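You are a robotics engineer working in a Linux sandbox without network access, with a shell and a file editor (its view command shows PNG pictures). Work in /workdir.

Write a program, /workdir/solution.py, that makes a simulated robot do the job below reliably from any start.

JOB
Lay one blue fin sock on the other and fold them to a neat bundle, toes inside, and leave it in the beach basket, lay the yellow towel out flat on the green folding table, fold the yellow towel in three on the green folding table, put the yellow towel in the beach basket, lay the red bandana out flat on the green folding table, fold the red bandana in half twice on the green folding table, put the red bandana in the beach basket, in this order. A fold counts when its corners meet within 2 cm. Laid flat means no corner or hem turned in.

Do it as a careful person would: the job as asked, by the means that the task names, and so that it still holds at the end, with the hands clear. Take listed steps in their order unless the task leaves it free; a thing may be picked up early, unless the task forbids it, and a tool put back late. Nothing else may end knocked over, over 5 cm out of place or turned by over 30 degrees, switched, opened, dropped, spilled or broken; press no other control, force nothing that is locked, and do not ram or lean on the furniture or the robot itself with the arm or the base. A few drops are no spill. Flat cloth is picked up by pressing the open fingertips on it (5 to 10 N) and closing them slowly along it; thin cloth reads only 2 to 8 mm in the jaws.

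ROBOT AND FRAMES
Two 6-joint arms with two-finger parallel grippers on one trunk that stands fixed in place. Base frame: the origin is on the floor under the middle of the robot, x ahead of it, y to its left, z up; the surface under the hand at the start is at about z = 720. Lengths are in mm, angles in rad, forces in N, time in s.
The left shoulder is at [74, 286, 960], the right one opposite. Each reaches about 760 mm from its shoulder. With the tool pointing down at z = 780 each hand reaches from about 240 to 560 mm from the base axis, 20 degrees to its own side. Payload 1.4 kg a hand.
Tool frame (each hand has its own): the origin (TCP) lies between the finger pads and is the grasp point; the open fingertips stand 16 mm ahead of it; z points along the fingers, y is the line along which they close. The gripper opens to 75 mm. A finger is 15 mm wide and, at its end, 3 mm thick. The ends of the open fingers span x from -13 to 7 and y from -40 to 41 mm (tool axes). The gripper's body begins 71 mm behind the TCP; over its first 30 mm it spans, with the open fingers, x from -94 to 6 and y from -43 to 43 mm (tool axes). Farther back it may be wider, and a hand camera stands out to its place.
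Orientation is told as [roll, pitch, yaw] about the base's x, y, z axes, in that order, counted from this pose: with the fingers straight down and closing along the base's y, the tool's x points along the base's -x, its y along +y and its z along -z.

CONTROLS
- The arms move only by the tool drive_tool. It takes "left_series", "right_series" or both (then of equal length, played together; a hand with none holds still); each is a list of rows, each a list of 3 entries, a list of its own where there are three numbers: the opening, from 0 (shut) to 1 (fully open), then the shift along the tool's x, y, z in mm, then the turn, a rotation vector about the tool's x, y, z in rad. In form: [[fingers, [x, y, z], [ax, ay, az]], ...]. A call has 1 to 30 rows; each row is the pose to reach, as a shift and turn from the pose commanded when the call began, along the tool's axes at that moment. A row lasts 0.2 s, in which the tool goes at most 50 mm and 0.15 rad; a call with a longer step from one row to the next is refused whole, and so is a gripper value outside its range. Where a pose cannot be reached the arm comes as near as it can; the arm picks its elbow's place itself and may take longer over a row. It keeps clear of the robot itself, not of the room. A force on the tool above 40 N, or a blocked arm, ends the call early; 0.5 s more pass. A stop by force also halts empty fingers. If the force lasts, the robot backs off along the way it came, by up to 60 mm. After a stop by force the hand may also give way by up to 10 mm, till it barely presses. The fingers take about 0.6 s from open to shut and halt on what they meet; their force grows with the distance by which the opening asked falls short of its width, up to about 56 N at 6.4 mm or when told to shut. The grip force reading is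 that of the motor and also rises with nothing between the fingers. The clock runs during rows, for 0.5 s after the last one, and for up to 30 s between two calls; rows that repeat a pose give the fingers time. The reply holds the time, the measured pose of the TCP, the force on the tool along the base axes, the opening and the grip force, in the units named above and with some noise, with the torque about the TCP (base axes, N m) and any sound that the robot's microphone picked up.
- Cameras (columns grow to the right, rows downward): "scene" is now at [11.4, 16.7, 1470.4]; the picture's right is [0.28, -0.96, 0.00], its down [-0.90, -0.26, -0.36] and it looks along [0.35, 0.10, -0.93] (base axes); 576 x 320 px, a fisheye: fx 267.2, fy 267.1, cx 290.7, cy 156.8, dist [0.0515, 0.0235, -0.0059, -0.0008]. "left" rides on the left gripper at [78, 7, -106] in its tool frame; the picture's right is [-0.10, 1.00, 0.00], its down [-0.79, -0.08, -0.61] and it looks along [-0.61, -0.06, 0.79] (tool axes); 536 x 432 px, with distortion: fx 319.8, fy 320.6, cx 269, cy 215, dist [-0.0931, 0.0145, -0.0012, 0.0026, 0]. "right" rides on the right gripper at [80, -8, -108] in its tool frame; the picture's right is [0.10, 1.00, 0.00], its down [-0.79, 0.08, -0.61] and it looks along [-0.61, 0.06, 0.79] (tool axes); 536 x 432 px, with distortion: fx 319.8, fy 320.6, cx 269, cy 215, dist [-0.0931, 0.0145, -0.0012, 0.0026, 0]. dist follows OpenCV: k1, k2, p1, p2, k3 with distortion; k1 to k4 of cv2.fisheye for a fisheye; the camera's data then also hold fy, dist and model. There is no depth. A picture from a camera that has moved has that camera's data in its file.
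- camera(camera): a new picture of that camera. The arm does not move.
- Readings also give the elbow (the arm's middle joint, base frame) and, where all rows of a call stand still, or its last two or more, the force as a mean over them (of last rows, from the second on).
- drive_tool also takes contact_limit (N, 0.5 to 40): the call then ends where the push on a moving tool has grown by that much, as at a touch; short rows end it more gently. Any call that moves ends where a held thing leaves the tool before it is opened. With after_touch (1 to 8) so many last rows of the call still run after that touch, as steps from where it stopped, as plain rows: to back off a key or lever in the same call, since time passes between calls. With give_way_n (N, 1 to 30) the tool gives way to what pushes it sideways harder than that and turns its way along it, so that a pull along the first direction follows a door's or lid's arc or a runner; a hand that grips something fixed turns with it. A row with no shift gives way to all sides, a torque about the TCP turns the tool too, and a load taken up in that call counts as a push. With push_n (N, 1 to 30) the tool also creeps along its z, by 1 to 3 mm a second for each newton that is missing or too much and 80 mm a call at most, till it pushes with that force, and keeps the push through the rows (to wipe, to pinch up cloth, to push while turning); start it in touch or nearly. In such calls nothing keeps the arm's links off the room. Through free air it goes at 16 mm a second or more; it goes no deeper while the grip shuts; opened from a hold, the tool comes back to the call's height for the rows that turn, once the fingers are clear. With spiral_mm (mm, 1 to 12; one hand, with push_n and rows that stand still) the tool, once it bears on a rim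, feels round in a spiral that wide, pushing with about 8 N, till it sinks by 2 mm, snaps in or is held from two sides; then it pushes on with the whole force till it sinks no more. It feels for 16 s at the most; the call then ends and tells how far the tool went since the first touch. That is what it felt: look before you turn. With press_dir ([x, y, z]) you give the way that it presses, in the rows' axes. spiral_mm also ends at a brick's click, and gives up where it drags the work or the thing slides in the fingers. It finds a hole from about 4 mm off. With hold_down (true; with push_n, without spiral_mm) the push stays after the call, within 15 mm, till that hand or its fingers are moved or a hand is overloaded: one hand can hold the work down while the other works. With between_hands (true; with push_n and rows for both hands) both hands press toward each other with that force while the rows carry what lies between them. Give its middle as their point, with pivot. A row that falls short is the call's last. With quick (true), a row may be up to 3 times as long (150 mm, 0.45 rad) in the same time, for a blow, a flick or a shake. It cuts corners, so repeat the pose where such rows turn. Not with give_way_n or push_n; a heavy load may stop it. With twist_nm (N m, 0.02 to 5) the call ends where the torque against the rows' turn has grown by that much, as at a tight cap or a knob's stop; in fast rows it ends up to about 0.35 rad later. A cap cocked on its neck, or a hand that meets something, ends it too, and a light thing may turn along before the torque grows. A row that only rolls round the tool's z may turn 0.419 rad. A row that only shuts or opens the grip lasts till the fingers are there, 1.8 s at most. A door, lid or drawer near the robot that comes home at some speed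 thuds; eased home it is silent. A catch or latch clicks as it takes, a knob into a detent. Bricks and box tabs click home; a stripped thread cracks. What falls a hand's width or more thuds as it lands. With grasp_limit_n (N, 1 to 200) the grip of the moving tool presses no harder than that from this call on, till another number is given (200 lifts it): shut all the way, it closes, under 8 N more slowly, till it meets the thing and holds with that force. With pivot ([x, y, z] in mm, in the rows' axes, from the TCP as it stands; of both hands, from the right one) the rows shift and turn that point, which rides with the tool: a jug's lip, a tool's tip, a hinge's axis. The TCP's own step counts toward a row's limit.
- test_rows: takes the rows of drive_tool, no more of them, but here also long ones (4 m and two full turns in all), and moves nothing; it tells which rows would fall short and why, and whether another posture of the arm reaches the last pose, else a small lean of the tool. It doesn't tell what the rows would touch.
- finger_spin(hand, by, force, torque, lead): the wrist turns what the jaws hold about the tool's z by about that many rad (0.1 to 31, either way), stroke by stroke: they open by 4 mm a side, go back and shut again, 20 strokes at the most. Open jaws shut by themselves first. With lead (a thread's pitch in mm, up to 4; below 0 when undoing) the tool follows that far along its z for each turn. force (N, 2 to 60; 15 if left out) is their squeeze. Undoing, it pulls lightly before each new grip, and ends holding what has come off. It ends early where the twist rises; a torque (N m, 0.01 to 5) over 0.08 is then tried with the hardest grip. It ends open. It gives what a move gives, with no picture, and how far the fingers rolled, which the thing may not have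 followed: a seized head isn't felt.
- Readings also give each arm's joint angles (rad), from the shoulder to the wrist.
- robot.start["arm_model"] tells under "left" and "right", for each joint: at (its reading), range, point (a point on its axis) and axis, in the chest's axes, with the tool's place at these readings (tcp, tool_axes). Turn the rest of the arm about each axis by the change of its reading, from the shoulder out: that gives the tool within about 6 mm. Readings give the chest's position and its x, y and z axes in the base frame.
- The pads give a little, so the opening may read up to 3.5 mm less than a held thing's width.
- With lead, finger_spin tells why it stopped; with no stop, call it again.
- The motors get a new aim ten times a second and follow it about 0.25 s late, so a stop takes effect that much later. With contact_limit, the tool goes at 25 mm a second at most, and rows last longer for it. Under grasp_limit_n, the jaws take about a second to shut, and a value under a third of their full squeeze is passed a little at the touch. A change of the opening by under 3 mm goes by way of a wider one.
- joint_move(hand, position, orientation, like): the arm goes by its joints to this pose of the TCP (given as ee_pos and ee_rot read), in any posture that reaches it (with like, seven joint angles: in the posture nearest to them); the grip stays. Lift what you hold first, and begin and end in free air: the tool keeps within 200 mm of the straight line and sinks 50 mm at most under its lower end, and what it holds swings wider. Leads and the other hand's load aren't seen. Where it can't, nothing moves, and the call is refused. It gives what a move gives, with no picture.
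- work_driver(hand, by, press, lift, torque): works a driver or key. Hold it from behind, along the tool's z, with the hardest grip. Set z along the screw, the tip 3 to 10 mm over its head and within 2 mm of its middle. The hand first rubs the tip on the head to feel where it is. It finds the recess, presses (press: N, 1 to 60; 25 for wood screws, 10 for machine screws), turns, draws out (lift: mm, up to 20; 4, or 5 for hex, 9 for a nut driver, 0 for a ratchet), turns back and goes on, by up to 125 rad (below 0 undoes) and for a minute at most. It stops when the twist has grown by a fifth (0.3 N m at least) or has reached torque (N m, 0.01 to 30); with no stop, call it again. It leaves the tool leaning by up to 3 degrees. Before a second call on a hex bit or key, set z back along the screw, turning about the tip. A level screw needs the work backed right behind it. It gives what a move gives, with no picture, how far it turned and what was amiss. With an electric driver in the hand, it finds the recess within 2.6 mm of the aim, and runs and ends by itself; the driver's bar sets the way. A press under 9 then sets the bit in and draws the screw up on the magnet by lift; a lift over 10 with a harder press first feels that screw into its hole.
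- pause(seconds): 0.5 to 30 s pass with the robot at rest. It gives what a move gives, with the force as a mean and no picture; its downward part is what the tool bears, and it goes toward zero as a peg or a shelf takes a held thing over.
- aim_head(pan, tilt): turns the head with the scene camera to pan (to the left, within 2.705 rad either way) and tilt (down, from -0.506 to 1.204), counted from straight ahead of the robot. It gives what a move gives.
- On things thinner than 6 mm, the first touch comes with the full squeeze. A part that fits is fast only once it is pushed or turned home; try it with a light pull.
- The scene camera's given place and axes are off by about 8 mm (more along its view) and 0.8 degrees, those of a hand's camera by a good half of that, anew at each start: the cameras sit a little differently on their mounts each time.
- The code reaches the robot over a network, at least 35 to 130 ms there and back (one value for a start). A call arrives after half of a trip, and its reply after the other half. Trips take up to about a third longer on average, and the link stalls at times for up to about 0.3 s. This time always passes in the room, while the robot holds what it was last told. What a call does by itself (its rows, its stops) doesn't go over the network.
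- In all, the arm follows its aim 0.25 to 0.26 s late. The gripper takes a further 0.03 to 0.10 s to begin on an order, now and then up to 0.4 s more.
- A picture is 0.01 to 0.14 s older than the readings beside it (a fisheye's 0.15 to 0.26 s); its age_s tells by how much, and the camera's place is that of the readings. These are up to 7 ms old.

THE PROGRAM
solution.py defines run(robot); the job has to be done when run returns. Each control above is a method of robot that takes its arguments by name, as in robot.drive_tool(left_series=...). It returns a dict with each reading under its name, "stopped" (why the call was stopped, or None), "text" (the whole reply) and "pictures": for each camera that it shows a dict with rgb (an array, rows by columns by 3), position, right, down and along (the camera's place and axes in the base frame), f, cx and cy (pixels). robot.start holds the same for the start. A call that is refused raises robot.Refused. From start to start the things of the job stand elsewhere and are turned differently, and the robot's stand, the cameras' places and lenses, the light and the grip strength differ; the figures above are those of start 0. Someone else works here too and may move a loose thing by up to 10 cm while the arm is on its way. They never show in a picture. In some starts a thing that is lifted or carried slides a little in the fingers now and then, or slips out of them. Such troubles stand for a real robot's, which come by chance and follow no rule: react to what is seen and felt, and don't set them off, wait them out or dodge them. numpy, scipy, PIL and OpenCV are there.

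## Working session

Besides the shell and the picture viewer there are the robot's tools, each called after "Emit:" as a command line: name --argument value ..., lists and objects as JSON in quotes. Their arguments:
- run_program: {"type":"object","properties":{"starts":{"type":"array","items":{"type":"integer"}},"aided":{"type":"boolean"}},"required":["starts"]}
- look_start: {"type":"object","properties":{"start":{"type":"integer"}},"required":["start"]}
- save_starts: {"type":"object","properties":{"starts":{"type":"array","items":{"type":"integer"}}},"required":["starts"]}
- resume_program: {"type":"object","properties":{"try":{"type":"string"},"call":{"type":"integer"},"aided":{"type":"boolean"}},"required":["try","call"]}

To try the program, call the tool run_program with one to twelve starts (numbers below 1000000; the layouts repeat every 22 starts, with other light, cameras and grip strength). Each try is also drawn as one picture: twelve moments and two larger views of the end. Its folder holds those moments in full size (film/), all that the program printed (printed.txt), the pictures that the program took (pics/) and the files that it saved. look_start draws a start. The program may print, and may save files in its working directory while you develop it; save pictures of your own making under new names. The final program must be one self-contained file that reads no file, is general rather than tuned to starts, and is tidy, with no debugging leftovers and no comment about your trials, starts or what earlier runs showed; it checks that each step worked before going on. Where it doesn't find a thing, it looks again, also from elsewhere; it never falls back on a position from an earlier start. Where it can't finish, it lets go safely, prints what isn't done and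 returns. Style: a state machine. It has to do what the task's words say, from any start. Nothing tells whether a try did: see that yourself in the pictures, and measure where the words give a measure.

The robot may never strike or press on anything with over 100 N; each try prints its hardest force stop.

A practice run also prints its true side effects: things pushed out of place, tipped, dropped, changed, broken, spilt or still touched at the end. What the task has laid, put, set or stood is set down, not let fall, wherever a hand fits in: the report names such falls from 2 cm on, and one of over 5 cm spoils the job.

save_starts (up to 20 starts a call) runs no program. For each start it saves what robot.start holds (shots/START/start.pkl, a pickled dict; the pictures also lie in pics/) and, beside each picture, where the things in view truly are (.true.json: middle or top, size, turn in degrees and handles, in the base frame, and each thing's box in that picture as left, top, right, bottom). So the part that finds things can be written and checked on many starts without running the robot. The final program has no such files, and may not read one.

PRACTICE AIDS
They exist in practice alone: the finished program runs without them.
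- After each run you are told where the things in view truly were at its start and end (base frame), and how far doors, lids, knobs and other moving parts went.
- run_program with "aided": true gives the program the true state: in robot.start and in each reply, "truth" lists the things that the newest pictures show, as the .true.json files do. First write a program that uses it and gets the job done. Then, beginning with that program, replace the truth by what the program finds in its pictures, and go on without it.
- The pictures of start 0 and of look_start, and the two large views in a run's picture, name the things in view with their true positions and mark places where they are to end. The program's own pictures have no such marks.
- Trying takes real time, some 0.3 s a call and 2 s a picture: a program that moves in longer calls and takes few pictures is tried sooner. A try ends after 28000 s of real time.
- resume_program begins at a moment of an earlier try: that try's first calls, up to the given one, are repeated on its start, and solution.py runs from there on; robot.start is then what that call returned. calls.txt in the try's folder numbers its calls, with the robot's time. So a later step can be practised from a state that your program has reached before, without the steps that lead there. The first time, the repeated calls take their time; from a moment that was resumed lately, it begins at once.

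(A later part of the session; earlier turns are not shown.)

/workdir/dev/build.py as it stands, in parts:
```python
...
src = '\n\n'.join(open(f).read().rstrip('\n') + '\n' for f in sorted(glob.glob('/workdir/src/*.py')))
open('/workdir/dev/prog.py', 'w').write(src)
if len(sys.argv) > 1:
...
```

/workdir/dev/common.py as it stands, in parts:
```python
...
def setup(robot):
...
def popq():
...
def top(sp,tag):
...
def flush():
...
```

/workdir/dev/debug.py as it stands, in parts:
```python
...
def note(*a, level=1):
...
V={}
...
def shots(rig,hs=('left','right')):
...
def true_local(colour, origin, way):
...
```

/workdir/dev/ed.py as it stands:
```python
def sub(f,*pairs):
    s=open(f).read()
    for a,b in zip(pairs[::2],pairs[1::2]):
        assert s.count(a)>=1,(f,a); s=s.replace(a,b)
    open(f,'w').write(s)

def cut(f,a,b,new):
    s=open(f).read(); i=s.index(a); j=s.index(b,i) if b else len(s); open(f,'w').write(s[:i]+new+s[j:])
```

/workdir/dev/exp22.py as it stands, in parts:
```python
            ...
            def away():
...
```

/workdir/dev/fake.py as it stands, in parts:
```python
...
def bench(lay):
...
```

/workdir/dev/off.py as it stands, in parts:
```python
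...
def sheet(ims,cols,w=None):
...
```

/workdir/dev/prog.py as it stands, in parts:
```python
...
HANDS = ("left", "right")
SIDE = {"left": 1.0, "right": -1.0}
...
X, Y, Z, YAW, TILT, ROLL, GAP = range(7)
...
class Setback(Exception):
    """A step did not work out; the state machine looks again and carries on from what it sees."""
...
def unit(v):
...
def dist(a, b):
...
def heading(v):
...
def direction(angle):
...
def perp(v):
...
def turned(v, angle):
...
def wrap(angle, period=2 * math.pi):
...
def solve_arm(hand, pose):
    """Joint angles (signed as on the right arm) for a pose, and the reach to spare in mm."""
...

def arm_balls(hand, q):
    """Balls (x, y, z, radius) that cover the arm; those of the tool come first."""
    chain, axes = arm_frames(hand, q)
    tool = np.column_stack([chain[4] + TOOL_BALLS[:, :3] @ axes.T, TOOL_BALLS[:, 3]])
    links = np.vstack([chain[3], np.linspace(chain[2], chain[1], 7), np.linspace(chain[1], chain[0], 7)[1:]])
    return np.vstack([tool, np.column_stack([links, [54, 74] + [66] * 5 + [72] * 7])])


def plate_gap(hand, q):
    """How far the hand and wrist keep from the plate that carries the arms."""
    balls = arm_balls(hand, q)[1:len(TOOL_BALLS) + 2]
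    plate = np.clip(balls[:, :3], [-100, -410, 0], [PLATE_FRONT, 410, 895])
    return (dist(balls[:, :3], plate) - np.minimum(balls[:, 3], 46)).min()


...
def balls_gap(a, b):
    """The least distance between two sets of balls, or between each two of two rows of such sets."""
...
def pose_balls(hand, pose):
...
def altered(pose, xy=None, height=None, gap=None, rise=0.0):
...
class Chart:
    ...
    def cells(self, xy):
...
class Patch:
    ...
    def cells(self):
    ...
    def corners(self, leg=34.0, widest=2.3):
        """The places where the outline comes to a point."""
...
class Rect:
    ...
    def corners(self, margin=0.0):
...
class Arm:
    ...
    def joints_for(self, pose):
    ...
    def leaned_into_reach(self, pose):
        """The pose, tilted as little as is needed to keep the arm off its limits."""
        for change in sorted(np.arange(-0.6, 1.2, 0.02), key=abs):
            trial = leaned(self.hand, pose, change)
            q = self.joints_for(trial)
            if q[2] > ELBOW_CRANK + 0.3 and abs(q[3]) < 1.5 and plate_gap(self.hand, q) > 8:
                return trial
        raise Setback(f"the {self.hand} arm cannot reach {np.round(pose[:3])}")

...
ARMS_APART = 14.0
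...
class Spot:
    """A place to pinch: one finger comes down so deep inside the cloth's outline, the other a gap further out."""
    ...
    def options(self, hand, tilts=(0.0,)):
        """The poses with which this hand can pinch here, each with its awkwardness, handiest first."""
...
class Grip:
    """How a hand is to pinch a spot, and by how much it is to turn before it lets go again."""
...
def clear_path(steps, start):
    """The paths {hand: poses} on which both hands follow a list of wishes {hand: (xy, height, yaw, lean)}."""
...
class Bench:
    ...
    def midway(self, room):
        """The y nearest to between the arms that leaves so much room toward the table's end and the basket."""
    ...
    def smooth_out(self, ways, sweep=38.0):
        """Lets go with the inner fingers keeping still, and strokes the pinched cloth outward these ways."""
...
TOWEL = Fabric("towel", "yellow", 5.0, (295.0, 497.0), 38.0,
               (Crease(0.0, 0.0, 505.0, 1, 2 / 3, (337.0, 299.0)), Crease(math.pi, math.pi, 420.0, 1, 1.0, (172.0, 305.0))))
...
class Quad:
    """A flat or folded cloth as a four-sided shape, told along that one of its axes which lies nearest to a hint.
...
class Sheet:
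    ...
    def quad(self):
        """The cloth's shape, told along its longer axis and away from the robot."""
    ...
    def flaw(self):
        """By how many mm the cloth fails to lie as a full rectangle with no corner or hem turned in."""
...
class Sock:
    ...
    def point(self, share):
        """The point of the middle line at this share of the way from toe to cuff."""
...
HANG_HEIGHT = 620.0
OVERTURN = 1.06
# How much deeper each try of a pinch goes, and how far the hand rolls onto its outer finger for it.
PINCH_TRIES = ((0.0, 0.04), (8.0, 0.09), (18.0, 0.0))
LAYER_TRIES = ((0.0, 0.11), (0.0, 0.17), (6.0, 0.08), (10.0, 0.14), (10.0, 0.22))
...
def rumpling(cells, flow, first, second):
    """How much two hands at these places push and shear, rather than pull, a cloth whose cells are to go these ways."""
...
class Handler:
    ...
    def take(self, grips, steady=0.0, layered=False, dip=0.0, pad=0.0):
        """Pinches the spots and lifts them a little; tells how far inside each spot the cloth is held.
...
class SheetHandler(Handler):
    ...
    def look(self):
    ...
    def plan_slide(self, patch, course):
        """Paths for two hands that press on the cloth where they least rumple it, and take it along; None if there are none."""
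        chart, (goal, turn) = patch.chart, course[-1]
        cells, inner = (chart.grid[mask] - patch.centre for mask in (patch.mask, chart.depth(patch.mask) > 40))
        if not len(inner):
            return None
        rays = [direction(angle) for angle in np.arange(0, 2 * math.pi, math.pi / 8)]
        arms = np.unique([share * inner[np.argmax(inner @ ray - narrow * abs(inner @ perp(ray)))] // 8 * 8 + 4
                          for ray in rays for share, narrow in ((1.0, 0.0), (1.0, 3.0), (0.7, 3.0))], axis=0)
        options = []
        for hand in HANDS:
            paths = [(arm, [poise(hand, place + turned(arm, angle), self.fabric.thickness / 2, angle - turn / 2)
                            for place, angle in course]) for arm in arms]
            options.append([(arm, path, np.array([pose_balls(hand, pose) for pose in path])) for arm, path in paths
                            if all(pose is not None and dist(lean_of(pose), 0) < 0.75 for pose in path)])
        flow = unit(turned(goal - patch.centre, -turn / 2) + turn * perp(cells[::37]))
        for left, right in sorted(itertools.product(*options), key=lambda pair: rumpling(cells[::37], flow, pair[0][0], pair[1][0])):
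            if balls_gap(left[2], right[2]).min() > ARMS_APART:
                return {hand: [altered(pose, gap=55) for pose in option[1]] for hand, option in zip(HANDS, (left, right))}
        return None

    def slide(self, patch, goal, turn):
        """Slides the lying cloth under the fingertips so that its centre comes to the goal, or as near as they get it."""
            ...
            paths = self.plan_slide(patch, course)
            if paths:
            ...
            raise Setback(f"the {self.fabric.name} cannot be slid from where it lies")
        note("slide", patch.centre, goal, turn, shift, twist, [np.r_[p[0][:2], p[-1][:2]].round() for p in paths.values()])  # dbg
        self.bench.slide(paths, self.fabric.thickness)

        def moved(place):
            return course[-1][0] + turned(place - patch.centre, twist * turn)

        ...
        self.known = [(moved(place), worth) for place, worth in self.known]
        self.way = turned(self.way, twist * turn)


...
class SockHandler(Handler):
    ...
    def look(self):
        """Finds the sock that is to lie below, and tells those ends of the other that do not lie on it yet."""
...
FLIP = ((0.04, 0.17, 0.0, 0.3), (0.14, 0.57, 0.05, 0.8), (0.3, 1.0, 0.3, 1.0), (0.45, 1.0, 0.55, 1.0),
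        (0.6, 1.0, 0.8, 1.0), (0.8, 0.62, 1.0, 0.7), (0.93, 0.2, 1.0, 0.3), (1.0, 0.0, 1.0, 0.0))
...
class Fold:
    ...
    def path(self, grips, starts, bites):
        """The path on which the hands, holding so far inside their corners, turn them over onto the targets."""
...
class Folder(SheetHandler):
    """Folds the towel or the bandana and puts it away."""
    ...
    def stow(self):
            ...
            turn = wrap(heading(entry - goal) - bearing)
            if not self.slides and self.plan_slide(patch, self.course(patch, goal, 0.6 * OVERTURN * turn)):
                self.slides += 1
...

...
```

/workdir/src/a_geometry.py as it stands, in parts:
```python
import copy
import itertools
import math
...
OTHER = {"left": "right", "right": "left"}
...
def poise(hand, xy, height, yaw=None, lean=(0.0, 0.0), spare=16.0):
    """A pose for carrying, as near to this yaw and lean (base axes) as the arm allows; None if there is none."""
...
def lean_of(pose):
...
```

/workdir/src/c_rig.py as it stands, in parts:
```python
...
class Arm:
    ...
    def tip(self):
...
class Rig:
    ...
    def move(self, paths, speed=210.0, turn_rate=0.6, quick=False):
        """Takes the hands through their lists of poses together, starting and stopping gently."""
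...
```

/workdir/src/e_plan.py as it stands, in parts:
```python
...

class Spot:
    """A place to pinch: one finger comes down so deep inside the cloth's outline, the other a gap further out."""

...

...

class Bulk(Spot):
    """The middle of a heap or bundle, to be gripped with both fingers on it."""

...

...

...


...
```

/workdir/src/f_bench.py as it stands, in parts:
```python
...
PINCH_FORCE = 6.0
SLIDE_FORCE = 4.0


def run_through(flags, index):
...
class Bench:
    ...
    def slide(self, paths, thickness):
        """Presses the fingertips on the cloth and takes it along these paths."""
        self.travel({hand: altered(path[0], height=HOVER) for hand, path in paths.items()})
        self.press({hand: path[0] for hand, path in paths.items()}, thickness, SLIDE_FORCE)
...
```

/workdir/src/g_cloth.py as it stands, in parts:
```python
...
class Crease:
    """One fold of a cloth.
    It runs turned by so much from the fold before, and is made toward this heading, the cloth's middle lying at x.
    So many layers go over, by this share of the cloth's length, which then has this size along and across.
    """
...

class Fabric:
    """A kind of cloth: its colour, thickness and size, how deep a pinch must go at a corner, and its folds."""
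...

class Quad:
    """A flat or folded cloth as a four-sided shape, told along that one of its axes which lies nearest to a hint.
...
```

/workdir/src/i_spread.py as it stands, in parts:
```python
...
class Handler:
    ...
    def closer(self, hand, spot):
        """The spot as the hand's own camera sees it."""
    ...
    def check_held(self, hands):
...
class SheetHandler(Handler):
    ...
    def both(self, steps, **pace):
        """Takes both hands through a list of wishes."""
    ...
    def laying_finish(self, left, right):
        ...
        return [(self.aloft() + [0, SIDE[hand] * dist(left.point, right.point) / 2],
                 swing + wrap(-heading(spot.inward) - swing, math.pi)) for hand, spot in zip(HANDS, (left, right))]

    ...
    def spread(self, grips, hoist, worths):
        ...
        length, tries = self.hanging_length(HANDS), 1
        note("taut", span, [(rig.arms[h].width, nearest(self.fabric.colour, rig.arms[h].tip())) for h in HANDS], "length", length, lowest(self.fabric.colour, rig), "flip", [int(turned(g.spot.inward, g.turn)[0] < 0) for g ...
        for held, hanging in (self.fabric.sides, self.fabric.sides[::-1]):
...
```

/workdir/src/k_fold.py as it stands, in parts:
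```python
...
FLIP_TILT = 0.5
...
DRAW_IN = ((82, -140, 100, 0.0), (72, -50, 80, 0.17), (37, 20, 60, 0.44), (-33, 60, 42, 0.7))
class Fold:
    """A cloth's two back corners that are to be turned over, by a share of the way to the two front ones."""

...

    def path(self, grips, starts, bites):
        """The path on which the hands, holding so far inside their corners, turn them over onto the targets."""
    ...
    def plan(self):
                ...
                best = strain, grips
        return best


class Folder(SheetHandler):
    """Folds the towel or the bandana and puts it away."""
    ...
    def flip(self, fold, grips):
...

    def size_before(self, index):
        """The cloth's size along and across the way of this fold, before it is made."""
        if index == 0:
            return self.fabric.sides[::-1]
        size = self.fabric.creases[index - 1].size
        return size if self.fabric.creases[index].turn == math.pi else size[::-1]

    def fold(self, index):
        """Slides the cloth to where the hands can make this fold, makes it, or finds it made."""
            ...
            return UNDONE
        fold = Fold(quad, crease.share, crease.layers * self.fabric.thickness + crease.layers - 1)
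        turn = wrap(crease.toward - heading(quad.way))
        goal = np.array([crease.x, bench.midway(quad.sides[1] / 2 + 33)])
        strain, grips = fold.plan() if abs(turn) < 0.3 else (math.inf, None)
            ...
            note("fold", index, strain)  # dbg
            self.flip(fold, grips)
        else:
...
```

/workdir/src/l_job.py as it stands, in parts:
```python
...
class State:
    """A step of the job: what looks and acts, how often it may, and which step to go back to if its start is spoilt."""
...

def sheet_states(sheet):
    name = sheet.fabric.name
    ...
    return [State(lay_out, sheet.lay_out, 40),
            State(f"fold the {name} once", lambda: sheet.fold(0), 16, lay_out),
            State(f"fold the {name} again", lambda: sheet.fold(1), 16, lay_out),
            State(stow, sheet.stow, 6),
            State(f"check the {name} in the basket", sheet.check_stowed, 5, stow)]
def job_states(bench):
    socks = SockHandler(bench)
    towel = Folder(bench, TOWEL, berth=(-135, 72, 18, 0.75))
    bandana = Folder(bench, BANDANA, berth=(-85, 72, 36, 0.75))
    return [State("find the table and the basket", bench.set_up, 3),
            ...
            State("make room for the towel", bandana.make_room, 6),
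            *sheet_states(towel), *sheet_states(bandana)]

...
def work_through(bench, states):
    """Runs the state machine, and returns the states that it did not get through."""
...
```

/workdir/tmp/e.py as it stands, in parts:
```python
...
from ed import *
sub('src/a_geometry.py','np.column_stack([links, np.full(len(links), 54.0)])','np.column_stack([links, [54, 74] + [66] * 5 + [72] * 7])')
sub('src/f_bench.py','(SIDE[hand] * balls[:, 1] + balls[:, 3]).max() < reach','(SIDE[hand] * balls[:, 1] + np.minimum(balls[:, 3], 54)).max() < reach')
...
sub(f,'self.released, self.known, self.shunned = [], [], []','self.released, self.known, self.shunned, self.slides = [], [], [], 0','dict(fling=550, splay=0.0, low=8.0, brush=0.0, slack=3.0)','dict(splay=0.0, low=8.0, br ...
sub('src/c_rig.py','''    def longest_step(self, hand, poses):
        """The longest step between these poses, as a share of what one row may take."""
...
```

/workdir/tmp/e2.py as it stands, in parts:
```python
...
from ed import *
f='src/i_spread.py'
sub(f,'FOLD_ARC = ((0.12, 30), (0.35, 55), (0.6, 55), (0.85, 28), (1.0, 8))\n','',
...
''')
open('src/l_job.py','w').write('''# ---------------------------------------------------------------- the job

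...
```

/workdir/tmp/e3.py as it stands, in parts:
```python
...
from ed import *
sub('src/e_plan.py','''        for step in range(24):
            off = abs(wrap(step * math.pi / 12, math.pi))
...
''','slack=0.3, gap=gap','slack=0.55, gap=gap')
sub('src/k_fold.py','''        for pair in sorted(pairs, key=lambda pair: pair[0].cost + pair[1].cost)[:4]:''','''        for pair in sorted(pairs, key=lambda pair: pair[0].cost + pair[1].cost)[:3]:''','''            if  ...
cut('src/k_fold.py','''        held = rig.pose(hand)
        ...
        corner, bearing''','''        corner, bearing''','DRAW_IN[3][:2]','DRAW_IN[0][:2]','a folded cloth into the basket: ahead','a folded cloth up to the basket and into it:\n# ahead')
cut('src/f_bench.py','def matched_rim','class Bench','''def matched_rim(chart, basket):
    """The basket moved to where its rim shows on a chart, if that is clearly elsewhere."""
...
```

```bash
cd /workdir; cp -r src tmp/src_bak2; cat > tmp/e1.py <<'E'
import sys; sys.path.insert(0,'/workdir/dev')
from ed import *
sub('src/a_geometry.py','''    return (dist(balls[:, :3], plate) - np.minimum(balls[:, 3], 46)).min()''','''    return (dist(balls[:, :3], plate) - np.minimum(balls[:, 3], 46) - PLATE_MARGINS).min()''',
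'''

def arm_balls(hand, q):''','''PLATE_MARGINS = np.array([8, 8, 8, 8, 8, 8, 8, 18, 0, 0])


def arm_balls(hand, q):''')
sub('src/c_rig.py','''        """The pose, tilted as little as is needed to keep the arm off its limits."""
''','''        """The pose, turned and tilted as little as is needed to keep the arm off its limits."""
        pose, twist = altered(pose), self.joints_for(pose)[5]
        pose[YAW] += SIDE[self.hand] * (twist - np.clip(twist, -2.0, 2.0))
''')
cut('src/i_spread.py','''        flow = unit(turned(goal - patch.centre, -turn / 2)''','''        note("slide"''','''        flow = unit(turned(goal - patch.centre, -turn / 4) + turn * perp(cells[::37]))
        rated = [(rumpling(cells[::37], flow, left[0], right[0]), left, right) for left, right in itertools.product(*options)]
        for rumple, left, right in sorted(rated, key=lambda option: option[0]):
            if balls_gap(left[2], right[2]).min() > ARMS_APART:
                return rumple, {hand: [altered(pose, gap=55) for pose in option[1]] for hand, option in zip(HANDS, (left, right))}
        return math.inf, None

    def slide(self, patch, goal, turn):
        """Slides the lying cloth under the fingertips toward the goal, as far as it goes smoothly in one stroke."""
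        best = (math.inf, None, None)
        for shift, twist, toll in ((1.0, 1.0, 1.0), (1.0, 0.55, 1.15), (0.5, 0.55, 1.25), (0.5, 0.3, 1.6), (1.0, 0.0, 4.0)):
            if best[0] > SMOOTH_SLIDE * toll:
                course = self.course(patch, patch.centre + shift * (goal - patch.centre), OVERTURN * twist * turn)
                rumple, paths = self.plan_slide(patch, course)
                note("  rumple", shift, twist, rumple, level=2)  # dbg
                best = min(best, (toll * max(rumple, SMOOTH_SLIDE), course, paths), key=lambda option: option[0])
        _, course, paths = best
        if not paths:
            raise Setback(f"the {self.fabric.name} cannot be slid from where it lies")
        goal, turn = course[-1][0], course[-1][1] / OVERTURN
''')
sub('src/i_spread.py','goal, turn, shift, twist, [np','goal, turn, round(best[0]), [np','course[-1][0] + turned(place - patch.centre, twist * turn)','goal + turned(place - patch.centre, turn)','turned(self.way, twist * turn)','turned(self.way, turn)',
'''        if not len(inner):
            return None''','''        if not len(inner):
            return math.inf, None''','OVERTURN = 1.06\n','OVERTURN = 1.06\nSMOOTH_SLIDE = 5200.0\n',
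'"""Paths for two hands that press on the cloth where they least rumple it, and take it along; None if there are none."""','"""The least rumpling with which two hands can press on the cloth and take it along, and their paths, if any."""')
sub('src/k_fold.py','0.6 * OVERTURN * turn)):','0.6 * OVERTURN * turn))[1]:')
E
python3 tmp/e1.py; cat > dev/exp23.py <<'E'
def experiment(robot):
    b=setup(robot); sp=Folder(b,TOWEL,None)
    for i in range(3):
        s=sp.look(); q=s.quad(); s.flaw(); note(q.points.round())
        if abs(heading(q.way))<0.1 and abs(s.patch.centre[0]-485)<15: break
        sp.slide(s.patch,np.array([492,b.midway(180)]),-heading(q.way))
E
python3 dev/build.py dev/exp23.py; cat > tmp/t6.py <<'E'
import sys; sys.path.insert(0,'/workdir/dev')
from prog import *
for h in HANDS:
  for y in (1.9,2.0): print(h,solve_arm(h,np.array([400,200*SIDE[h],730,y*-SIDE[h],0.3,0,0]))[0][5])
for x in range(560,660,15):
    s=Spot((x-25,122),(1,0),50,0.55,gap=50)
    print(x,[(float(round(p[YAW],1)),float(round(p[TILT],2))) for c,p in s.options('left',(0.4,))])
E
python3 tmp/t6.py
```

```text
left 1.6393926504206262
left 1.7436578004780003
right -1.6393926504206262
right -1.7436578004780003
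560 [(-1.6, 0.4), (-1.3, 0.4), (-2.1, -0.1), (-1.0, 0.4), (1.0, 0.5)]
575 [(-1.3, 0.4), (-1.6, 0.6), (-1.0, 0.4)]
590 [(-1.3, 0.5), (-1.0, 0.5)]
605 [(-1.0, 0.5)]
620 [(-1.0, 0.6)]
635 []
650 []
```

Emit:
resume_program --try "021_start12" --call 105 --aided true

```text
start 12: the program ran to its end; ended at 248 s after 27 calls; force stops 0; side effects: none; picture: runs/058_start12/film.png
truly, at the start (base frame, mm): beach basket top [463.0, -470.0, 724.0], turned -88.0 degrees; blue fin sock middle [380.0, 26.0, 723.0], its own corners (two of the hem, then the upper outer ends) [[229.0, 134.0, 726.0], [343.0, -50.0, 722.0], [566.0, -33.0, 723.0], [556.0, 42.0, 726.0]], the middle of its top edge [359.0, 47.0, 722.0], 100% lying open; blue fin sock middle [375.0, -151.0, 723.0], its own corners (two of the hem, then the upper outer ends) [[254.0, -9.0, 726.0], [320.0, -215.0, 722.0], [541.0, -253.0, 723.0], [549.0, -178.0, 726.0]], the middle of its top edge [359.0, -125.0, 722.0], 100% lying open; yellow towel middle [382.0, 387.0, 742.0], its own corners [[326.0, 412.0, 723.0], [393.0, 515.0, 723.0], [462.0, 470.0, 731.0], [358.0, 228.0, 730.0]], 26% lying open; green folding table top [500.0, -40.0, 720.0], turned -90.0 degrees; red bandana middle [680.0, 348.0, 748.0], its own corners [[699.0, 359.0, 721.0], [570.0, 260.0, 721.0], [772.0, 355.0, 731.0], [747.0, 483.0, 721.0]], 16% lying open
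truly, at the end (base frame, mm): beach basket top [463.0, -470.0, 724.0], turned -88.0 degrees; blue fin sock middle [390.0, -472.0, 764.0], its own corners (two of the hem, then the upper outer ends) [[416.0, -456.0, 739.0], [309.0, -477.0, 756.0], [445.0, -505.0, 744.0], [403.0, -509.0, 730.0]], the middle of its top edge [382.0, -438.0, 786.0], 36% lying open; yellow towel middle [489.0, 7.0, 723.0], its own corners [[241.0, 126.0, 723.0], [275.0, -165.0, 725.0], [751.0, -100.0, 728.0], [695.0, 192.0, 726.0]], 96% lying open; green folding table top [500.0, -40.0, 720.0], turned -90.0 degrees; red bandana middle [628.0, 458.0, 751.0], its own corners [[602.0, 431.0, 721.0], [553.0, 366.0, 721.0], [629.0, 410.0, 723.0], [667.0, 401.0, 721.0]], 14% lying open; beach basket middle [463.0, -470.0, 740.0], turned -88.0 degrees
```

```bash
cd /workdir; R=$(ls -d runs/* | tail -1); echo $R; W=200 dev/lg $R/log.txt; tail -2 $R/calls.txt | cut -c1-100
```

```text
runs/058_start12
[2 204s] anchor left True [0.62 0.34 0.4 ]
[3 205s] anchor right True [0.62 0.06 -0.5 ]
[6 207s] FLAT [2 -1 2 1] [1 -1 -3 -0] 0.88 [0.9 0.9 0.9 0.9] T open 1.00 top 9 sides [491 293 498 290] z [3 6 7 6] in [3 7 5 4]
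[6 207s] [[593 -259] [606 240] [313 248] [297 -250]]
[6 207s] slide [453.56 -6.2 ] [492 0] -0.85 5980 [[514 142 645 46] [394 -154 339 -46]]
[14 223s] FLAT [-6 -1 -6 2] [3 -2 -2 2] 1.09 [0.9 0.9 0.8 0.9] T open 0.99 top 9 sides [483 293 485 292] z [3 5 8 7] in [7 7 7 6]
[14 223s] [[429 -276] [779 69] [565 270] [213 -72]]
[14 223s] slide [495.2 -2.33] [492 0] -0.43 5980 [[595 98 626 46] [395 -102 358 -46]]
[22 238s] FLAT [2 -10 -4 -4] [3 -2 -2 1] 3.19 [0.9 0.9 0.9 0.9] T open 0.98 top 15 sides [478 292 489 290] z [3 6 8 6] in [10 5 13 5]
[22 238s] [[341 -235] [792 -19] [657 232] [210 25]]
[22 238s] slide [499.08 0.57] [492 0] -0.45 5200 [[335 5 348 78] [631 -51 586 -107]]
[27 248s] real 62.10
131 246.3 s drive_tool
132 247.9 s drive_tool
```

```bash
cd /workdir; grep rumple runs/058_start12/full.txt; sed -i 's/pose\[YAW\] += SIDE\[self.hand\] \* (twist - np.clip(twist, -2.0, 2.0))/pose[YAW] += twist - np.clip(twist, -2.0, 2.0)/' src/c_rig.py; cat > dev/exp24.py <<'E'
class Third(Spot):
    def __init__(self, point, inward, way):
        super().__init__(point, way, V['gap']/2, 0.55, gap=V['gap']); self.across=inward
    def pose(self, like, deeper=0.0, dip=0.0):
        return altered(like, self.point + (V['in']+deeper)*self.across, gap=self.gap)
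    def sighted(self, patches):
        ring = np.vstack([np.zeros((0, 2))] + [patch.outline[patch.real] for patch in patches]) - self.point
        beside = ring[(abs(ring @ self.inward) < 50) & (abs(ring @ self.across) < 30)]
        return self.point + np.median(beside @ self.across) * self.across if len(beside) >= 6 else None
def experiment(robot):
    V.update(gap=50,share=1/3,H=105,back=15,steady=1.0,sweep=30,low=16); V['in']=22; V.update(popq())
    b=setup(robot); sp=Folder(b,TOWEL,None); rig=b.rig
    s=sp.look(); q=Quad(s.patch,np.array([-1.,0])); P=q.points; note(P.round(),true_local('yellow',P[1],q.way))
    grips={}; T={}
    for h,(i,j,k) in zip(HANDS,((0,1,3),(3,2,0))):
        spot=Third(P[i]+V['share']*(P[j]-P[i]),unit(P[k]-P[i]),q.way)
        c,pose=min(spot.options(h,(0.4,)),key=lambda o:o[0]+2*(o[1][YAW]*SIDE[h]>0)); grips[h]=Grip(h,spot,pose,c); T[h]=P[j]+V['in']*spot.across-V['back']*q.way
    sp.take(grips,V['steady']); shots(rig)
    st={h:rig.pose(h) for h in HANDS}
    steps=[{h:(st[h][:2]+g*(T[h]-st[h][:2]),V['low']+up*V['H'],(yaw:=st[h][YAW]+min(1,2*g)*wrap(heading(grips[h].spot.across)-st[h][YAW])),0.4*direction(yaw)) for h in HANDS} for g,up,_,_ in FLIP]
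    rig.move(clear_path(steps,st),130,0.8); shots(rig); note('arrived',[(rig.arms[h].width,(rig.arms[h].tip()-rig.pose(h)[:3]).round()) for h in HANDS],true_local('yellow',P[1],q.way))
    b.smooth_out({h:q.way for h in HANDS},V['sweep'])
    s=top(sp,'Z'); q2=Quad(s.patch,q.way); note(((q2.points-P[1])@np.array([q.way,perp(q.way)]).T).round(),true_local('yellow',P[1],q.way)); flush()
E
python3 dev/build.py dev/exp24.py; echo "" > dev/queue.txt
```

```text
[6 207s]   rumple 1.00 1.00 6984.79
[6 207s]   rumple 1.00 0.55 4538.03
[14 223s]   rumple 1.00 1.00 6461.83
[14 223s]   rumple 1.00 0.55 5173.87
[22 238s]   rumple 1.00 1.00 5026.76
```

Emit:
resume_program --try "058_start12" --call 132 --aided true

```text
start 12: the program ran to its end; ended at 278 s after 26 calls; force stops 0; side effects: none; picture: runs/059_start12/film.png
truly, at the start (base frame, mm): beach basket top [463.0, -470.0, 724.0], turned -88.0 degrees; blue fin sock middle [380.0, 26.0, 723.0], its own corners (two of the hem, then the upper outer ends) [[229.0, 134.0, 726.0], [343.0, -50.0, 722.0], [566.0, -33.0, 723.0], [556.0, 42.0, 726.0]], the middle of its top edge [359.0, 47.0, 722.0], 100% lying open; blue fin sock middle [375.0, -151.0, 723.0], its own corners (two of the hem, then the upper outer ends) [[254.0, -9.0, 726.0], [320.0, -215.0, 722.0], [541.0, -253.0, 723.0], [549.0, -178.0, 726.0]], the middle of its top edge [359.0, -125.0, 722.0], 100% lying open; yellow towel middle [382.0, 387.0, 742.0], its own corners [[326.0, 412.0, 723.0], [393.0, 515.0, 723.0], [462.0, 470.0, 731.0], [358.0, 228.0, 730.0]], 26% lying open; green folding table top [500.0, -40.0, 720.0], turned -90.0 degrees; red bandana middle [680.0, 348.0, 748.0], its own corners [[699.0, 359.0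, 721.0], [570.0, 260.0, 721.0], [772.0, 355.0, 731.0], [747.0, 483.0, 721.0]], 16% lying open
truly, at the end (base frame, mm): beach basket top [463.0, -470.0, 724.0], turned -88.0 degrees; blue fin sock middle [391.0, -467.0, 737.0], its own corners (two of the hem, then the upper outer ends) [[412.0, -459.0, 726.0], [317.0, -483.0, 737.0], [420.0, -490.0, 725.0], [412.0, -511.0, 726.0]], the middle of its top edge [392.0, -444.0, 746.0], 34% lying open; blue fin sock middle [390.0, -472.0, 764.0], its own corners (two of the hem, then the upper outer ends) [[416.0, -456.0, 739.0], [309.0, -477.0, 756.0], [445.0, -505.0, 744.0], [403.0, -509.0, 730.0]], the middle of its top edge [382.0, -438.0, 786.0], 36% lying open; yellow towel middle [325.0, -17.0, 729.0], its own corners [[227.0, 126.0, 723.0], [251.0, -168.0, 724.0], [415.0, -157.0, 755.0], [393.0, 138.0, 740.0]], 36% lying open; green folding table top [500.0, -40.0, 720.0], turned -90.0 degrees; red bandana middle [628.0, 458.0, 751.0], its own corners [[602.0, 431.0, 721.0], [553.0, 366.0, 721.0], [629.0, 410.0, 723.0], [667.0, 401.0, 721.0]], 14% lying open; beach basket middle [463.0, -470.0, 740.0], turned -88.0 degrees
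```

```bash
cd /workdir; R=$(ls -d runs/* | tail -1); echo $R; W=260 dev/lg $R/log.txt | grep -v anchor; cp $R/row*.png tmp/a.png
```

```text
runs/059_start12
[6 254s] [[702 186] [235 128] [270 -166] [750 -107]] T [[-5 2 3] [-1 295 5] [-481 293 8] [-464 -4 6]] top 22
[13 264s] PINCH towel 0.00 0.04 [[551 139] 0.0 0.4 4.4 3.8 #3:140 [587 -108] 0.26 0.6 4.6 3.7 #2:144]
[18 267s] arrived [3.9 [8 -4 4] 3.4 [6 4 3]] T [[6 2 3] [20 294 7] [-145 305 35] [-165 10 18]] top 39
[24 276s] Z [[227 126 723] [251 -168 724] [415 -157 755] [393 138 740]] 0.36 755.00 [193.21 312.3 ]
[26 278s] [[-166 9] [13 -2] [30 299] [-153 309]] T [[8 0 3] [23 295 4] [-141 306 35] [-158 10 20]] top 35
[26 278s] real 116.30
```

View /workdir/tmp/a.png

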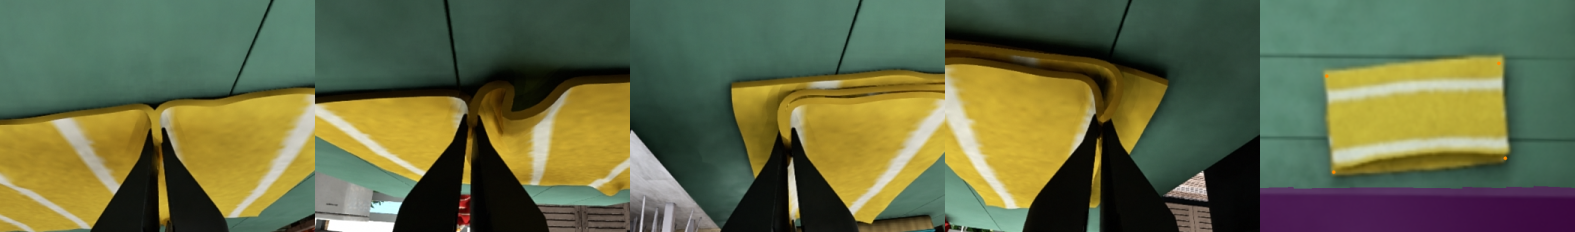

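```bash
cd /workdir; cat > tmp/e1.py <<'E'
import sys; sys.path.insert(0,'/workdir/dev')
from ed import *
sub('src/e_plan.py','''class Bulk(Spot):''','''class Flank(Spot):
    """A place on a flat cloth's side, to be pinched with both fingers on the cloth, closing along that side."""

    INSET = 22.0

    def __init__(self, point, along, across):
        super().__init__(point, along, 0.0, gap=50.0)
        self.across = across

    def pose(self, like, deeper=0.0, dip=0.0):
        return altered(like, self.point + self.INSET * self.across, gap=self.gap + deeper)

    def sighted(self, patches):
        ring = seen_outlines(patches) - self.point
        beside = ring[(abs(ring @ self.inward) < 50) & (abs(ring @ self.across) < 30)]
        return self.point + np.median(beside @ self.across) * self.across if len(beside) >= 6 else None


class Bulk(Spot):''','''ring = np.vstack([np.zeros((0, 2))] + [patch.outline[patch.real] for patch in patches]) - self.point''','ring = seen_outlines(patches) - self.point',
'''class Spot:''','''def seen_outlines(patches):
    return np.vstack([np.zeros((0, 2))] + [patch.outline[patch.real] for patch in patches])


class Spot:''')
cut('src/g_cloth.py','''    So many layers go over''','class Fabric','''    The cloth lies in so many layers before, and has this size along and across afterward.
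    """

    def __init__(self, turn, toward, x, layers, size):
        self.turn, self.toward, self.x, self.layers, self.size = turn, toward, x, layers, size


''')
cut('src/g_cloth.py','TOWEL = ','class Quad','''TOWEL = Fabric("towel", "yellow", 5.0, (295.0, 497.0), 38.0, (Crease(math.pi, math.pi, 490.0, 1, (170.0, 300.0)),))
BANDANA = Fabric("bandana", "red", 2.0, (416.0, 416.0), 33.0,
                 (Crease(0.0, 0.0, 478.0, 1, (210.0, 418.0)), Crease(math.pi / 2, math.pi, 430.0, 2, (210.0, 210.0))))


''')
cut('src/k_fold.py','''    """A cloth's two back corners that''','    def path(','''    """A fold in half: a cloth's two back corners are turned over onto the two front ones."""

    def __init__(self, quad, level):
        self.level, self.targets = level, {}
        for held, other in (quad.corners[:2], quad.corners[:1:-1]):
            along, back = sorted(other.sides, key=lambda side: abs(side @ quad.way))
            self.targets[held] = other.point, along, -back

''')
cut('src/k_fold.py','class Folder(','    def size_before','''    def make(self, handler, grips):
        rig = handler.rig
        bites = handler.take(grips, 1.0, self.level > handler.fabric.thickness)
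        rig.move(self.path(grips, {hand: rig.pose(hand) for hand in HANDS}, bites)[0], 130, 0.8)
        note("arrived", [(rig.arms[h].width, (rig.arms[h].tip() - rig.pose(h)[:3]).round(), rig.pose(h)[3:6]) for h in HANDS], level=2)  # dbg
        handler.check_held(HANDS)
        shots(rig)  # dbg
        handler.bench.smooth_out({hand: unit(self.targets[grip.spot][2] - self.targets[grip.spot][1]) for hand, grip in grips.items()})
        shots(rig)  # dbg


class Pleat:
    """A fold in three: the cloth is lifted a third of the way from its back hem, and that line is laid on the front hem."""

    RIDGE = 17.0

    def __init__(self, quad, level):
        self.level, self.way, self.targets = 3 * level, quad.way, {}
        for back, front in (quad.corners[:2], quad.corners[:1:-1]):
            across = min(back.sides, key=lambda side: abs(side @ quad.way))
            self.targets[Flank(back.point + 0.34 * (front.point - back.point), quad.way, across)] = front

    def landing(self, spot, corner):
        return corner.point + spot.INSET * spot.across - self.RIDGE * self.way

    def path(self, grips, starts):
        """The path on which the hands carry the line to a little before the hem."""
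        steps = [{} for _ in FLIP]
        for hand, grip in grips.items():
            start, end = starts[hand], self.landing(grip.spot, self.targets[grip.spot]) - 15 * self.way
            for wishes, (gone, up, swung, _) in zip(steps, FLIP):
                yaw = start[YAW] + swung * wrap(heading(grip.spot.across) - start[YAW])
                wishes[hand] = (start[:2] + gone * (end - start[:2]), self.level + 8 + 98 * up, yaw, FLIP_TILT * direction(yaw))
        return clear_path(steps, starts)

    def plan(self):
        """The least strained grips and their strain; no grips if none will do."""
        grips, strain = {}, 0.0
        for hand, (spot, corner) in zip(HANDS, sorted(self.targets.items(), key=lambda target: -target[0].point[1])):
            yaw = heading(spot.across)
            poses = [pose for _, pose in spot.options(hand, (FLIP_TILT,)) if abs(wrap(pose[YAW] - yaw)) < 1]
            end = poise(hand, self.landing(spot, corner), self.level, yaw, FLIP_TILT * spot.across)
            if not poses or end is None:
                return math.inf, None
            grips[hand] = Grip(hand, spot, poses[0], 0.0)
            strain = max(strain, abs(wrap(poses[0][YAW] - yaw)), 2 * dist(lean_of(end), FLIP_TILT * spot.across))
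        return strain, grips

    def make(self, handler, grips):
        rig = handler.rig
        handler.take(grips, 1.0)
        rig.move(self.path(grips, {hand: rig.pose(hand) for hand in HANDS}), 130, 0.8)
        ends = {}
        for hand, grip in grips.items():
            pose, corner = rig.pose(hand), handler.closer(hand, self.targets[grip.spot])
            place = self.landing(grip.spot, corner) + pose[:2] - rig.arms[hand].tip()[:2]
            ends[hand] = place, self.level, pose[YAW], lean_of(pose)
        handler.both([ends], speed=80)
        handler.check_held(HANDS)
        shots(rig)  # dbg
        handler.bench.smooth_out({hand: self.way for hand in HANDS}, sweep=15)


class Folder(SheetHandler):
    """Folds the towel or the bandana and puts it away."""

    def __init__(self, bench, fabric, manner, berth):
        """The manner is Fold or Pleat. The berth is where the held corner ends up in the basket, in the terms of DRAW_IN."""
        super().__init__(bench, fabric)
        self.manner, self.berth = manner, berth

''')
sub('src/k_fold.py','''        return best


    def make''','''        return best

    def make''','''        if index == 0:
            return self.fabric.sides[::-1]
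        size = self.fabric.creases[index - 1].size
        return size if self.fabric.creases[index].turn == math.pi else size[::-1]
''','''        return (self.fabric.creases[index - 1].size if index else self.fabric.sides)[::-1]
''','Fold(quad, crease.share, ','self.manner(quad, ','self.flip(fold, grips)','fold.make(self, grips)')
sub('src/l_job.py','''            State(f"fold the {name} once", lambda: sheet.fold(0), 16, lay_out),
            State(f"fold the {name} again", lambda: sheet.fold(1), 16, lay_out),
''','''            *(State(f"fold the {name} {how}", functools.partial(sheet.fold, i), 20, lay_out) for i, how in enumerate(folds)),
''','def sheet_states(sheet):','def sheet_states(sheet, folds):','*sheet_states(towel), *sheet_states(bandana)]','*sheet_states(towel, ["in three"]),\n            *sheet_states(bandana, ["in half", "in half again"])]','TOWEL, berth','TOWEL, Pleat, berth','BANDANA, berth','BANDANA, Fold, berth')
sub('src/a_geometry.py','import itertools','import functools\nimport itertools')
sub('src/f_bench.py','''        """Presses the fingertips on the cloth and takes it along these paths."""
''','''        """Presses the fingertips on the cloth and takes it along these paths, keeping it taut between the hands."""
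        paths = {hand: [altered(pose, pose[:2] + stretch * unit(pose[:2] - other[:2]))
                        for pose, other, stretch in zip(path, paths[OTHER[hand]], np.linspace(0, SLIDE_STRETCH, len(path)))]
                 for hand, path in paths.items()}
''','SLIDE_FORCE = 4.0\n','SLIDE_FORCE = 4.0\nSLIDE_STRETCH = 8.0\n')
sub('src/i_spread.py','SMOOTH_SLIDE = 5200.0','SMOOTH_SLIDE = 5700.0')
E
python3 tmp/e1.py; cat > dev/exp24.py <<'E'
def zerr(sp):
    s=top(sp,'Z'); q=Quad(s.patch,sp.way); C=corners('yellow'); o=[]
    for back,front in (q.points[:2],q.points[:1:-1]):
        side=C[np.argsort(abs((C[:,:2]-back)@perp(q.way)))[:2]]; side=side[np.argsort(side[:,:2]@q.way)]
        c,hem=(side[:,:2]-back)@q.way; apex=(489-hem+c)/2; lat=(side[0,:2]-back)@perp(q.way)
        o.append(np.round([hem,c,apex,hem-min(c+163,2*apex-c-163),c-abs(hem-163),lat,side[0,2]-720]))
    note('ZERR hem c apex e1 e2 lat z',o)
def experiment(robot):
    V.update(tol=(30,40)); V.update(popq())
    b=setup(robot); sp=job_states(b)[7].act.__self__; rig=b.rig; sp.way=sp.look().quad().way
    work_through(b,[State('fold',lambda:sp.fold(0),6)]); zerr(sp)
    work_through(b,[State('stow',sp.stow,3),State('check',sp.check_stowed,1)]); shots(rig,[b.basket_hand]); flush()
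E
python3 dev/build.py dev/exp24.py; echo "" > dev/queue.txt
```

```text
(no output)
```

Emit:
resume_program --try "021_start12" --call 105 --aided true

```text
start 12: the program ran to its end; ended at 318 s after 87 calls; force stops 0; side effects: none; picture: runs/060_start12/film.png
truly, at the start (base frame, mm): beach basket top [463.0, -470.0, 724.0], turned -88.0 degrees; blue fin sock middle [380.0, 26.0, 723.0], its own corners (two of the hem, then the upper outer ends) [[229.0, 134.0, 726.0], [343.0, -50.0, 722.0], [566.0, -33.0, 723.0], [556.0, 42.0, 726.0]], the middle of its top edge [359.0, 47.0, 722.0], 100% lying open; blue fin sock middle [375.0, -151.0, 723.0], its own corners (two of the hem, then the upper outer ends) [[254.0, -9.0, 726.0], [320.0, -215.0, 722.0], [541.0, -253.0, 723.0], [549.0, -178.0, 726.0]], the middle of its top edge [359.0, -125.0, 722.0], 100% lying open; yellow towel middle [382.0, 387.0, 742.0], its own corners [[326.0, 412.0, 723.0], [393.0, 515.0, 723.0], [462.0, 470.0, 731.0], [358.0, 228.0, 730.0]], 26% lying open; green folding table top [500.0, -40.0, 720.0], turned -90.0 degrees; red bandana middle [680.0, 348.0, 748.0], its own corners [[699.0, 359.0, 721.0], [570.0, 260.0, 721.0], [772.0, 355.0, 731.0], [747.0, 483.0, 721.0]], 16% lying open
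truly, at the end (base frame, mm): beach basket top [463.0, -470.0, 724.0], turned -88.0 degrees; blue fin sock middle [391.0, -467.0, 737.0], its own corners (two of the hem, then the upper outer ends) [[412.0, -459.0, 726.0], [317.0, -483.0, 737.0], [420.0, -490.0, 725.0], [412.0, -511.0, 726.0]], the middle of its top edge [392.0, -444.0, 746.0], 34% lying open; blue fin sock middle [390.0, -472.0, 764.0], its own corners (two of the hem, then the upper outer ends) [[416.0, -456.0, 739.0], [309.0, -477.0, 756.0], [445.0, -505.0, 744.0], [403.0, -509.0, 730.0]], the middle of its top edge [382.0, -438.0, 786.0], 36% lying open; yellow towel middle [509.0, 1.0, 724.0], its own corners [[433.0, -231.0, 723.0], [723.0, -180.0, 725.0], [540.0, 268.0, 729.0], [291.0, 166.0, 727.0]], 88% lying open; green folding table top [500.0, -40.0, 720.0], turned -90.0 degrees; red bandana middle [628.0, 458.0, 751.0], its own corners [[602.0, 431.0, 721.0], [553.0, 366.0, 721.0], [629.0, 410.0, 723.0], [667.0, 401.0, 721.0]], 14% lying open; beach basket middle [463.0, -470.0, 740.0], turned -88.0 degrees
Setback: the pinch missed the towel
Setback: the pinch missed the towel
```

```bash
cd /workdir; R=$(ls -d runs/* | tail -1); echo $R; W=260 dev/lg $R/log.txt | grep -v anchor; cp $R/row*.png tmp/a.png
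```

```text
runs/060_start12
[8 208s] QUAD 0 [454 -6] -1.60 [498 296 499 294] [-3 -0 1 -2] 0.98 T [[-4 1 3] [-3 294 6] [-501 285 7] [-495 -5 6]] top 9
[8 208s] slide [453.59 -6.27] [499.85 1.7 ] -0.85 6555 [[514 142 653 47] [394 -154 347 -44]]
[16 224s] QUAD 0 [501 -2] -2.36 [491 297 489 291] [-2 -0 3 -1] 5.68 T [[-2 4 3] [-25 299 5] [-505 292 8] [-484 1 7]] top 9
[16 224s] slide [501.02 -1.62] [480.11 1.46] -0.78 6530 [[561 138 624 52] [401 -102 339 8]]
[25 241s] QUAD 0 [486 10] -2.98 [488 291 499 261] [-1 1 2 -1] 14.89 T [[-8 -1 3] [-8 294 5] [-501 276 8] [-479 16 6]] top 21
[25 241s] STATE fold UNDONE
[27 242s] QUAD 0 [486 10] -2.97 [489 291 499 261] [0 2 2 -1] 15.66 T [[-8 -1 3] [-7 294 5] [-500 278 8] [-479 18 6]] top 21
[27 242s] STATE fold UNDONE
[29 243s] QUAD 0 [486 10] -2.98 [489 291 499 260] [-1 2 1 0] 13.67 T [[-8 0 3] [-9 295 5] [-501 274 8] [-479 14 6]] top 21
[29 243s] STATE fold UNDONE
[31 245s] QUAD 0 [486 10] -2.98 [489 292 499 261] [-1 2 1 -1] 14.94 T [[-8 0 3] [-8 295 5] [-501 276 8] [-479 16 6]] top 21
[31 245s] STATE fold UNDONE
[33 246s] Z [[233 121 723] [281 -170 725] [764 -71 728] [700 182 726]] 0.92 741.00 [513.87 302.25]
[35 247s] ZERR hem c apex e1 e2 lat z [[501 8 -2 675 -330 -3 5] [479 8 9 632 -308 0 3]]
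[37 248s] slide [486.02 10.21] [520 0] 2.01 5700 [[634 70 391 94] [354 -50 641 -80]]
[51 275s] PINCH towel 0.00 0.04 [[485 -263] 0.0 0.0 0.0 0.0 #0:58]
[57 282s] PINCH towel 8.00 0.09 [[487 -259] 0.0 0.0 0.0 0.0 #0:55]
[63 289s] PINCH towel 18.00 0.00 [[490 -254] 0.0 0.0 0.0 0.0 #0:61]
[64 291s] SETBACK the pinch missed the towel
[64 291s] STATE stow setback
[73 302s] PINCH towel 0.00 0.04 [[485 -262] 0.0 0.0 0.0 0.0 #0:58]
[79 309s] PINCH towel 8.00 0.09 [[487 -258] 0.0 0.0 0.0 0.0 #0:56]
[85 316s] PINCH towel 18.00 0.00 [[489 -253] 0.0 0.0 0.1 0.1 #0:63]
[86 318s] SETBACK the pinch missed the towel
[86 318s] STATE stow setback
[87 318s] real 163.14
```

View /workdir/tmp/a.png

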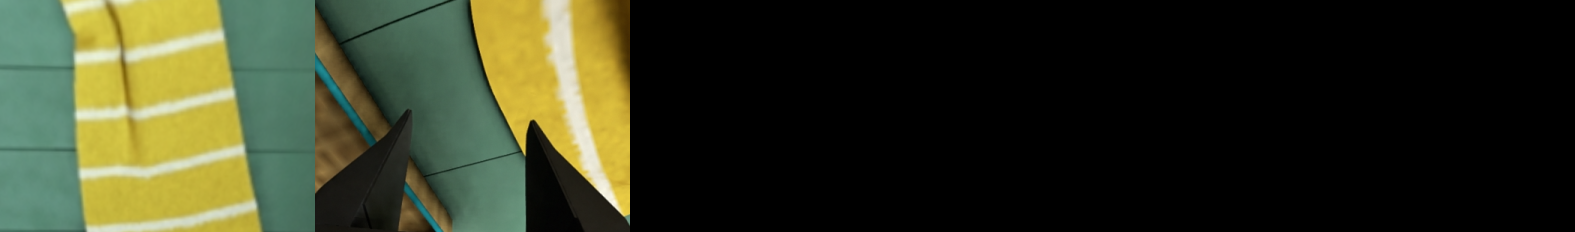

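```bash
cd /workdir; cat > tmp/t9.py <<'E'
import sys; sys.path.insert(0,'/workdir/dev')
from prog import *
def test(c,way):
    way=direction(way); best=None
    for sg in (1,-1):
        opts=[]
        for h in HANDS:
            ac=perp(way)*sg*SIDE[h]; spot=Flank(c-80*way-147*ac,way,ac); end=c+231*way-125*ac
            opts.append([(cst,p,end,pose_balls(h,p)) for cst,p in spot.options(h,(0,0.5,-0.3))])
        prs=[(a,b) for a,b in itertools.product(*opts) if balls_gap(a[3],b[3])>ARMS_APART]
        for a,b in sorted(prs,key=lambda p:p[0][0]+p[1][0])[:4]:
            st={'left':a[1],'right':b[1]}
            steps=[{h:(o[1][:2]+g*(o[2]-o[1][:2]),20+98*up,o[1][YAW]+sw*wrap(heading(perp(way))-o[1][YAW],math.pi),lean_of(o[1])) for h,o in zip(HANDS,(a,b))} for g,up,sw,_ in FLIP]
            try: P=clear_path(steps,st)
            except Setback: continue
            s=max(max(abs(wrap(P[h][k][YAW]-heading(perp(way)),math.pi)),abs(lean_of(P[h][k])@way)) for h in HANDS for k in (0,-1))
            if best is None or s<best[0]: best=(s,sg)
    return '  .  ' if best is None else '%.1f%s '%(best[0],'+' if best[1]>0 else '-')
for way in (-1.2,-1.57,-1.9,-2.3,-2.7):
    print('way',way)
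    for x in (385,410,440,470,500):
        print(x,''.join(test(np.array([x,y],float),way) for y in (-80,-40,0,40,80,120,160,200)))
E
time python3 tmp/t9.py
```

```text
way -1.2
385   .  1.0- 0.8- 0.7- 0.7- 1.2-   .    .  
410   .    .  0.9- 0.8- 0.6- 1.2-   .    .  
440   .    .    .  0.9- 0.7- 0.6- 0.5- 0.5- 
470   .    .    .    .  0.8- 0.6- 0.6- 0.3- 
500   .    .    .    .    .    .    .  0.5- 
way -1.57
385   .    .    .    .    .    .    .    .  
410   .    .    .    .    .    .    .    .  
440 0.7+ 0.7+   .    .    .    .    .    .  
470 0.6+   .    .    .  0.5-   .    .    .  
500   .    .    .    .    .    .    .    .  
way -1.9
385   .    .    .    .    .    .    .    .  
410   .    .    .    .    .    .    .    .  
440   .    .    .    .    .    .    .    .  
470   .    .    .    .    .    .    .    .  
500   .    .    .    .    .    .    .    .  
way -2.3
385   .    .    .    .    .    .    .    .  
410   .    .    .    .    .    .    .    .  
440   .    .    .    .    .    .    .    .  
470   .    .    .    .    .    .    .    .  
500   .    .    .    .    .    .    .    .  
way -2.7
385   .    .    .    .    .    .    .    .  
410   .    .    .    .    .    .    .    .  
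440   .    .    .    .    .    .    .    .  
470   .    .    .    .    .    .    .    .  
500 0.5+   .    .    .    .    .    .    .  
real	0m44.736s
user	0m44.008s
sys	0m0.904s
```

```bash
cd /workdir; cat > tmp/e1.py <<'E'
import sys; sys.path.insert(0,'/workdir/dev')
from ed import *
sub('src/i_spread.py','SMOOTH_SLIDE = 5700.0','SMOOTH_SLIDE = 5200.0',
'''                 swing + wrap(-heading(spot.inward) - swing, math.pi)) for hand, spot in zip(HANDS, (left, right))]''',
'''                 swing + self.squaring(hand, wrap(heading(spot.inward) + swing))) for hand, spot in zip(HANDS, (left, right))]

    @staticmethod
    def squaring(hand, bearing):
        """The turn that leaves a held tip, whose cloth lies toward this bearing, pointing back at the robot if it can."""
        if -2.8 < SIDE[hand] * bearing < -math.pi / 2:
            if V.get("flip") == "B": return -SIDE[hand] * math.pi / 4 - bearing  # dbg
            return -bearing
        return wrap(-bearing, math.pi)''',
'''[int(turned(g.spot.inward, g.turn)[0] < 0) for g in grips.values()]''','''[int(g.spot.inward @ perp(grips["right"].spot.point - grips["left"].spot.point) < 0) for g in grips.values()], [round(rig.pose(h)[YAW], 1) for h in HANDS]''')
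sub('src/k_fold.py','goal = np.array([crease.x, ','goal = np.array([min(crease.x, 465) if abs(turn) > 0.6 else crease.x, ')
E
python3 tmp/e1.py; python3 - <<'E'
import sys; sys.path.insert(0,'/workdir/dev')
from ed import *
sub('/workdir/dev/exp24.py',"work_through(b,[State('fold',lambda:sp.fold(0),6)]); zerr(sp)","if work_through(b,[State('lay',sp.lay_out,4),State('fold',lambda:sp.fold(0),6,'lay')]): return\n    zerr(sp)")
E
python3 dev/build.py dev/exp24.py; echo "" > dev/queue.txt; cat > dev/last <<'E'
#!/bin/sh
cd /workdir; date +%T; R=$(ls -d runs/* | tail -1); echo $R; W=${W:-200} dev/lg $R/log.txt | grep -vE "anchor|basket |real" | sed -E 's/ [0-9]+s\]/]/'; cp $(ls $R/row*.png | tail -1) tmp/a.png
E
chmod +x dev/last
```

```text
(no output)
```

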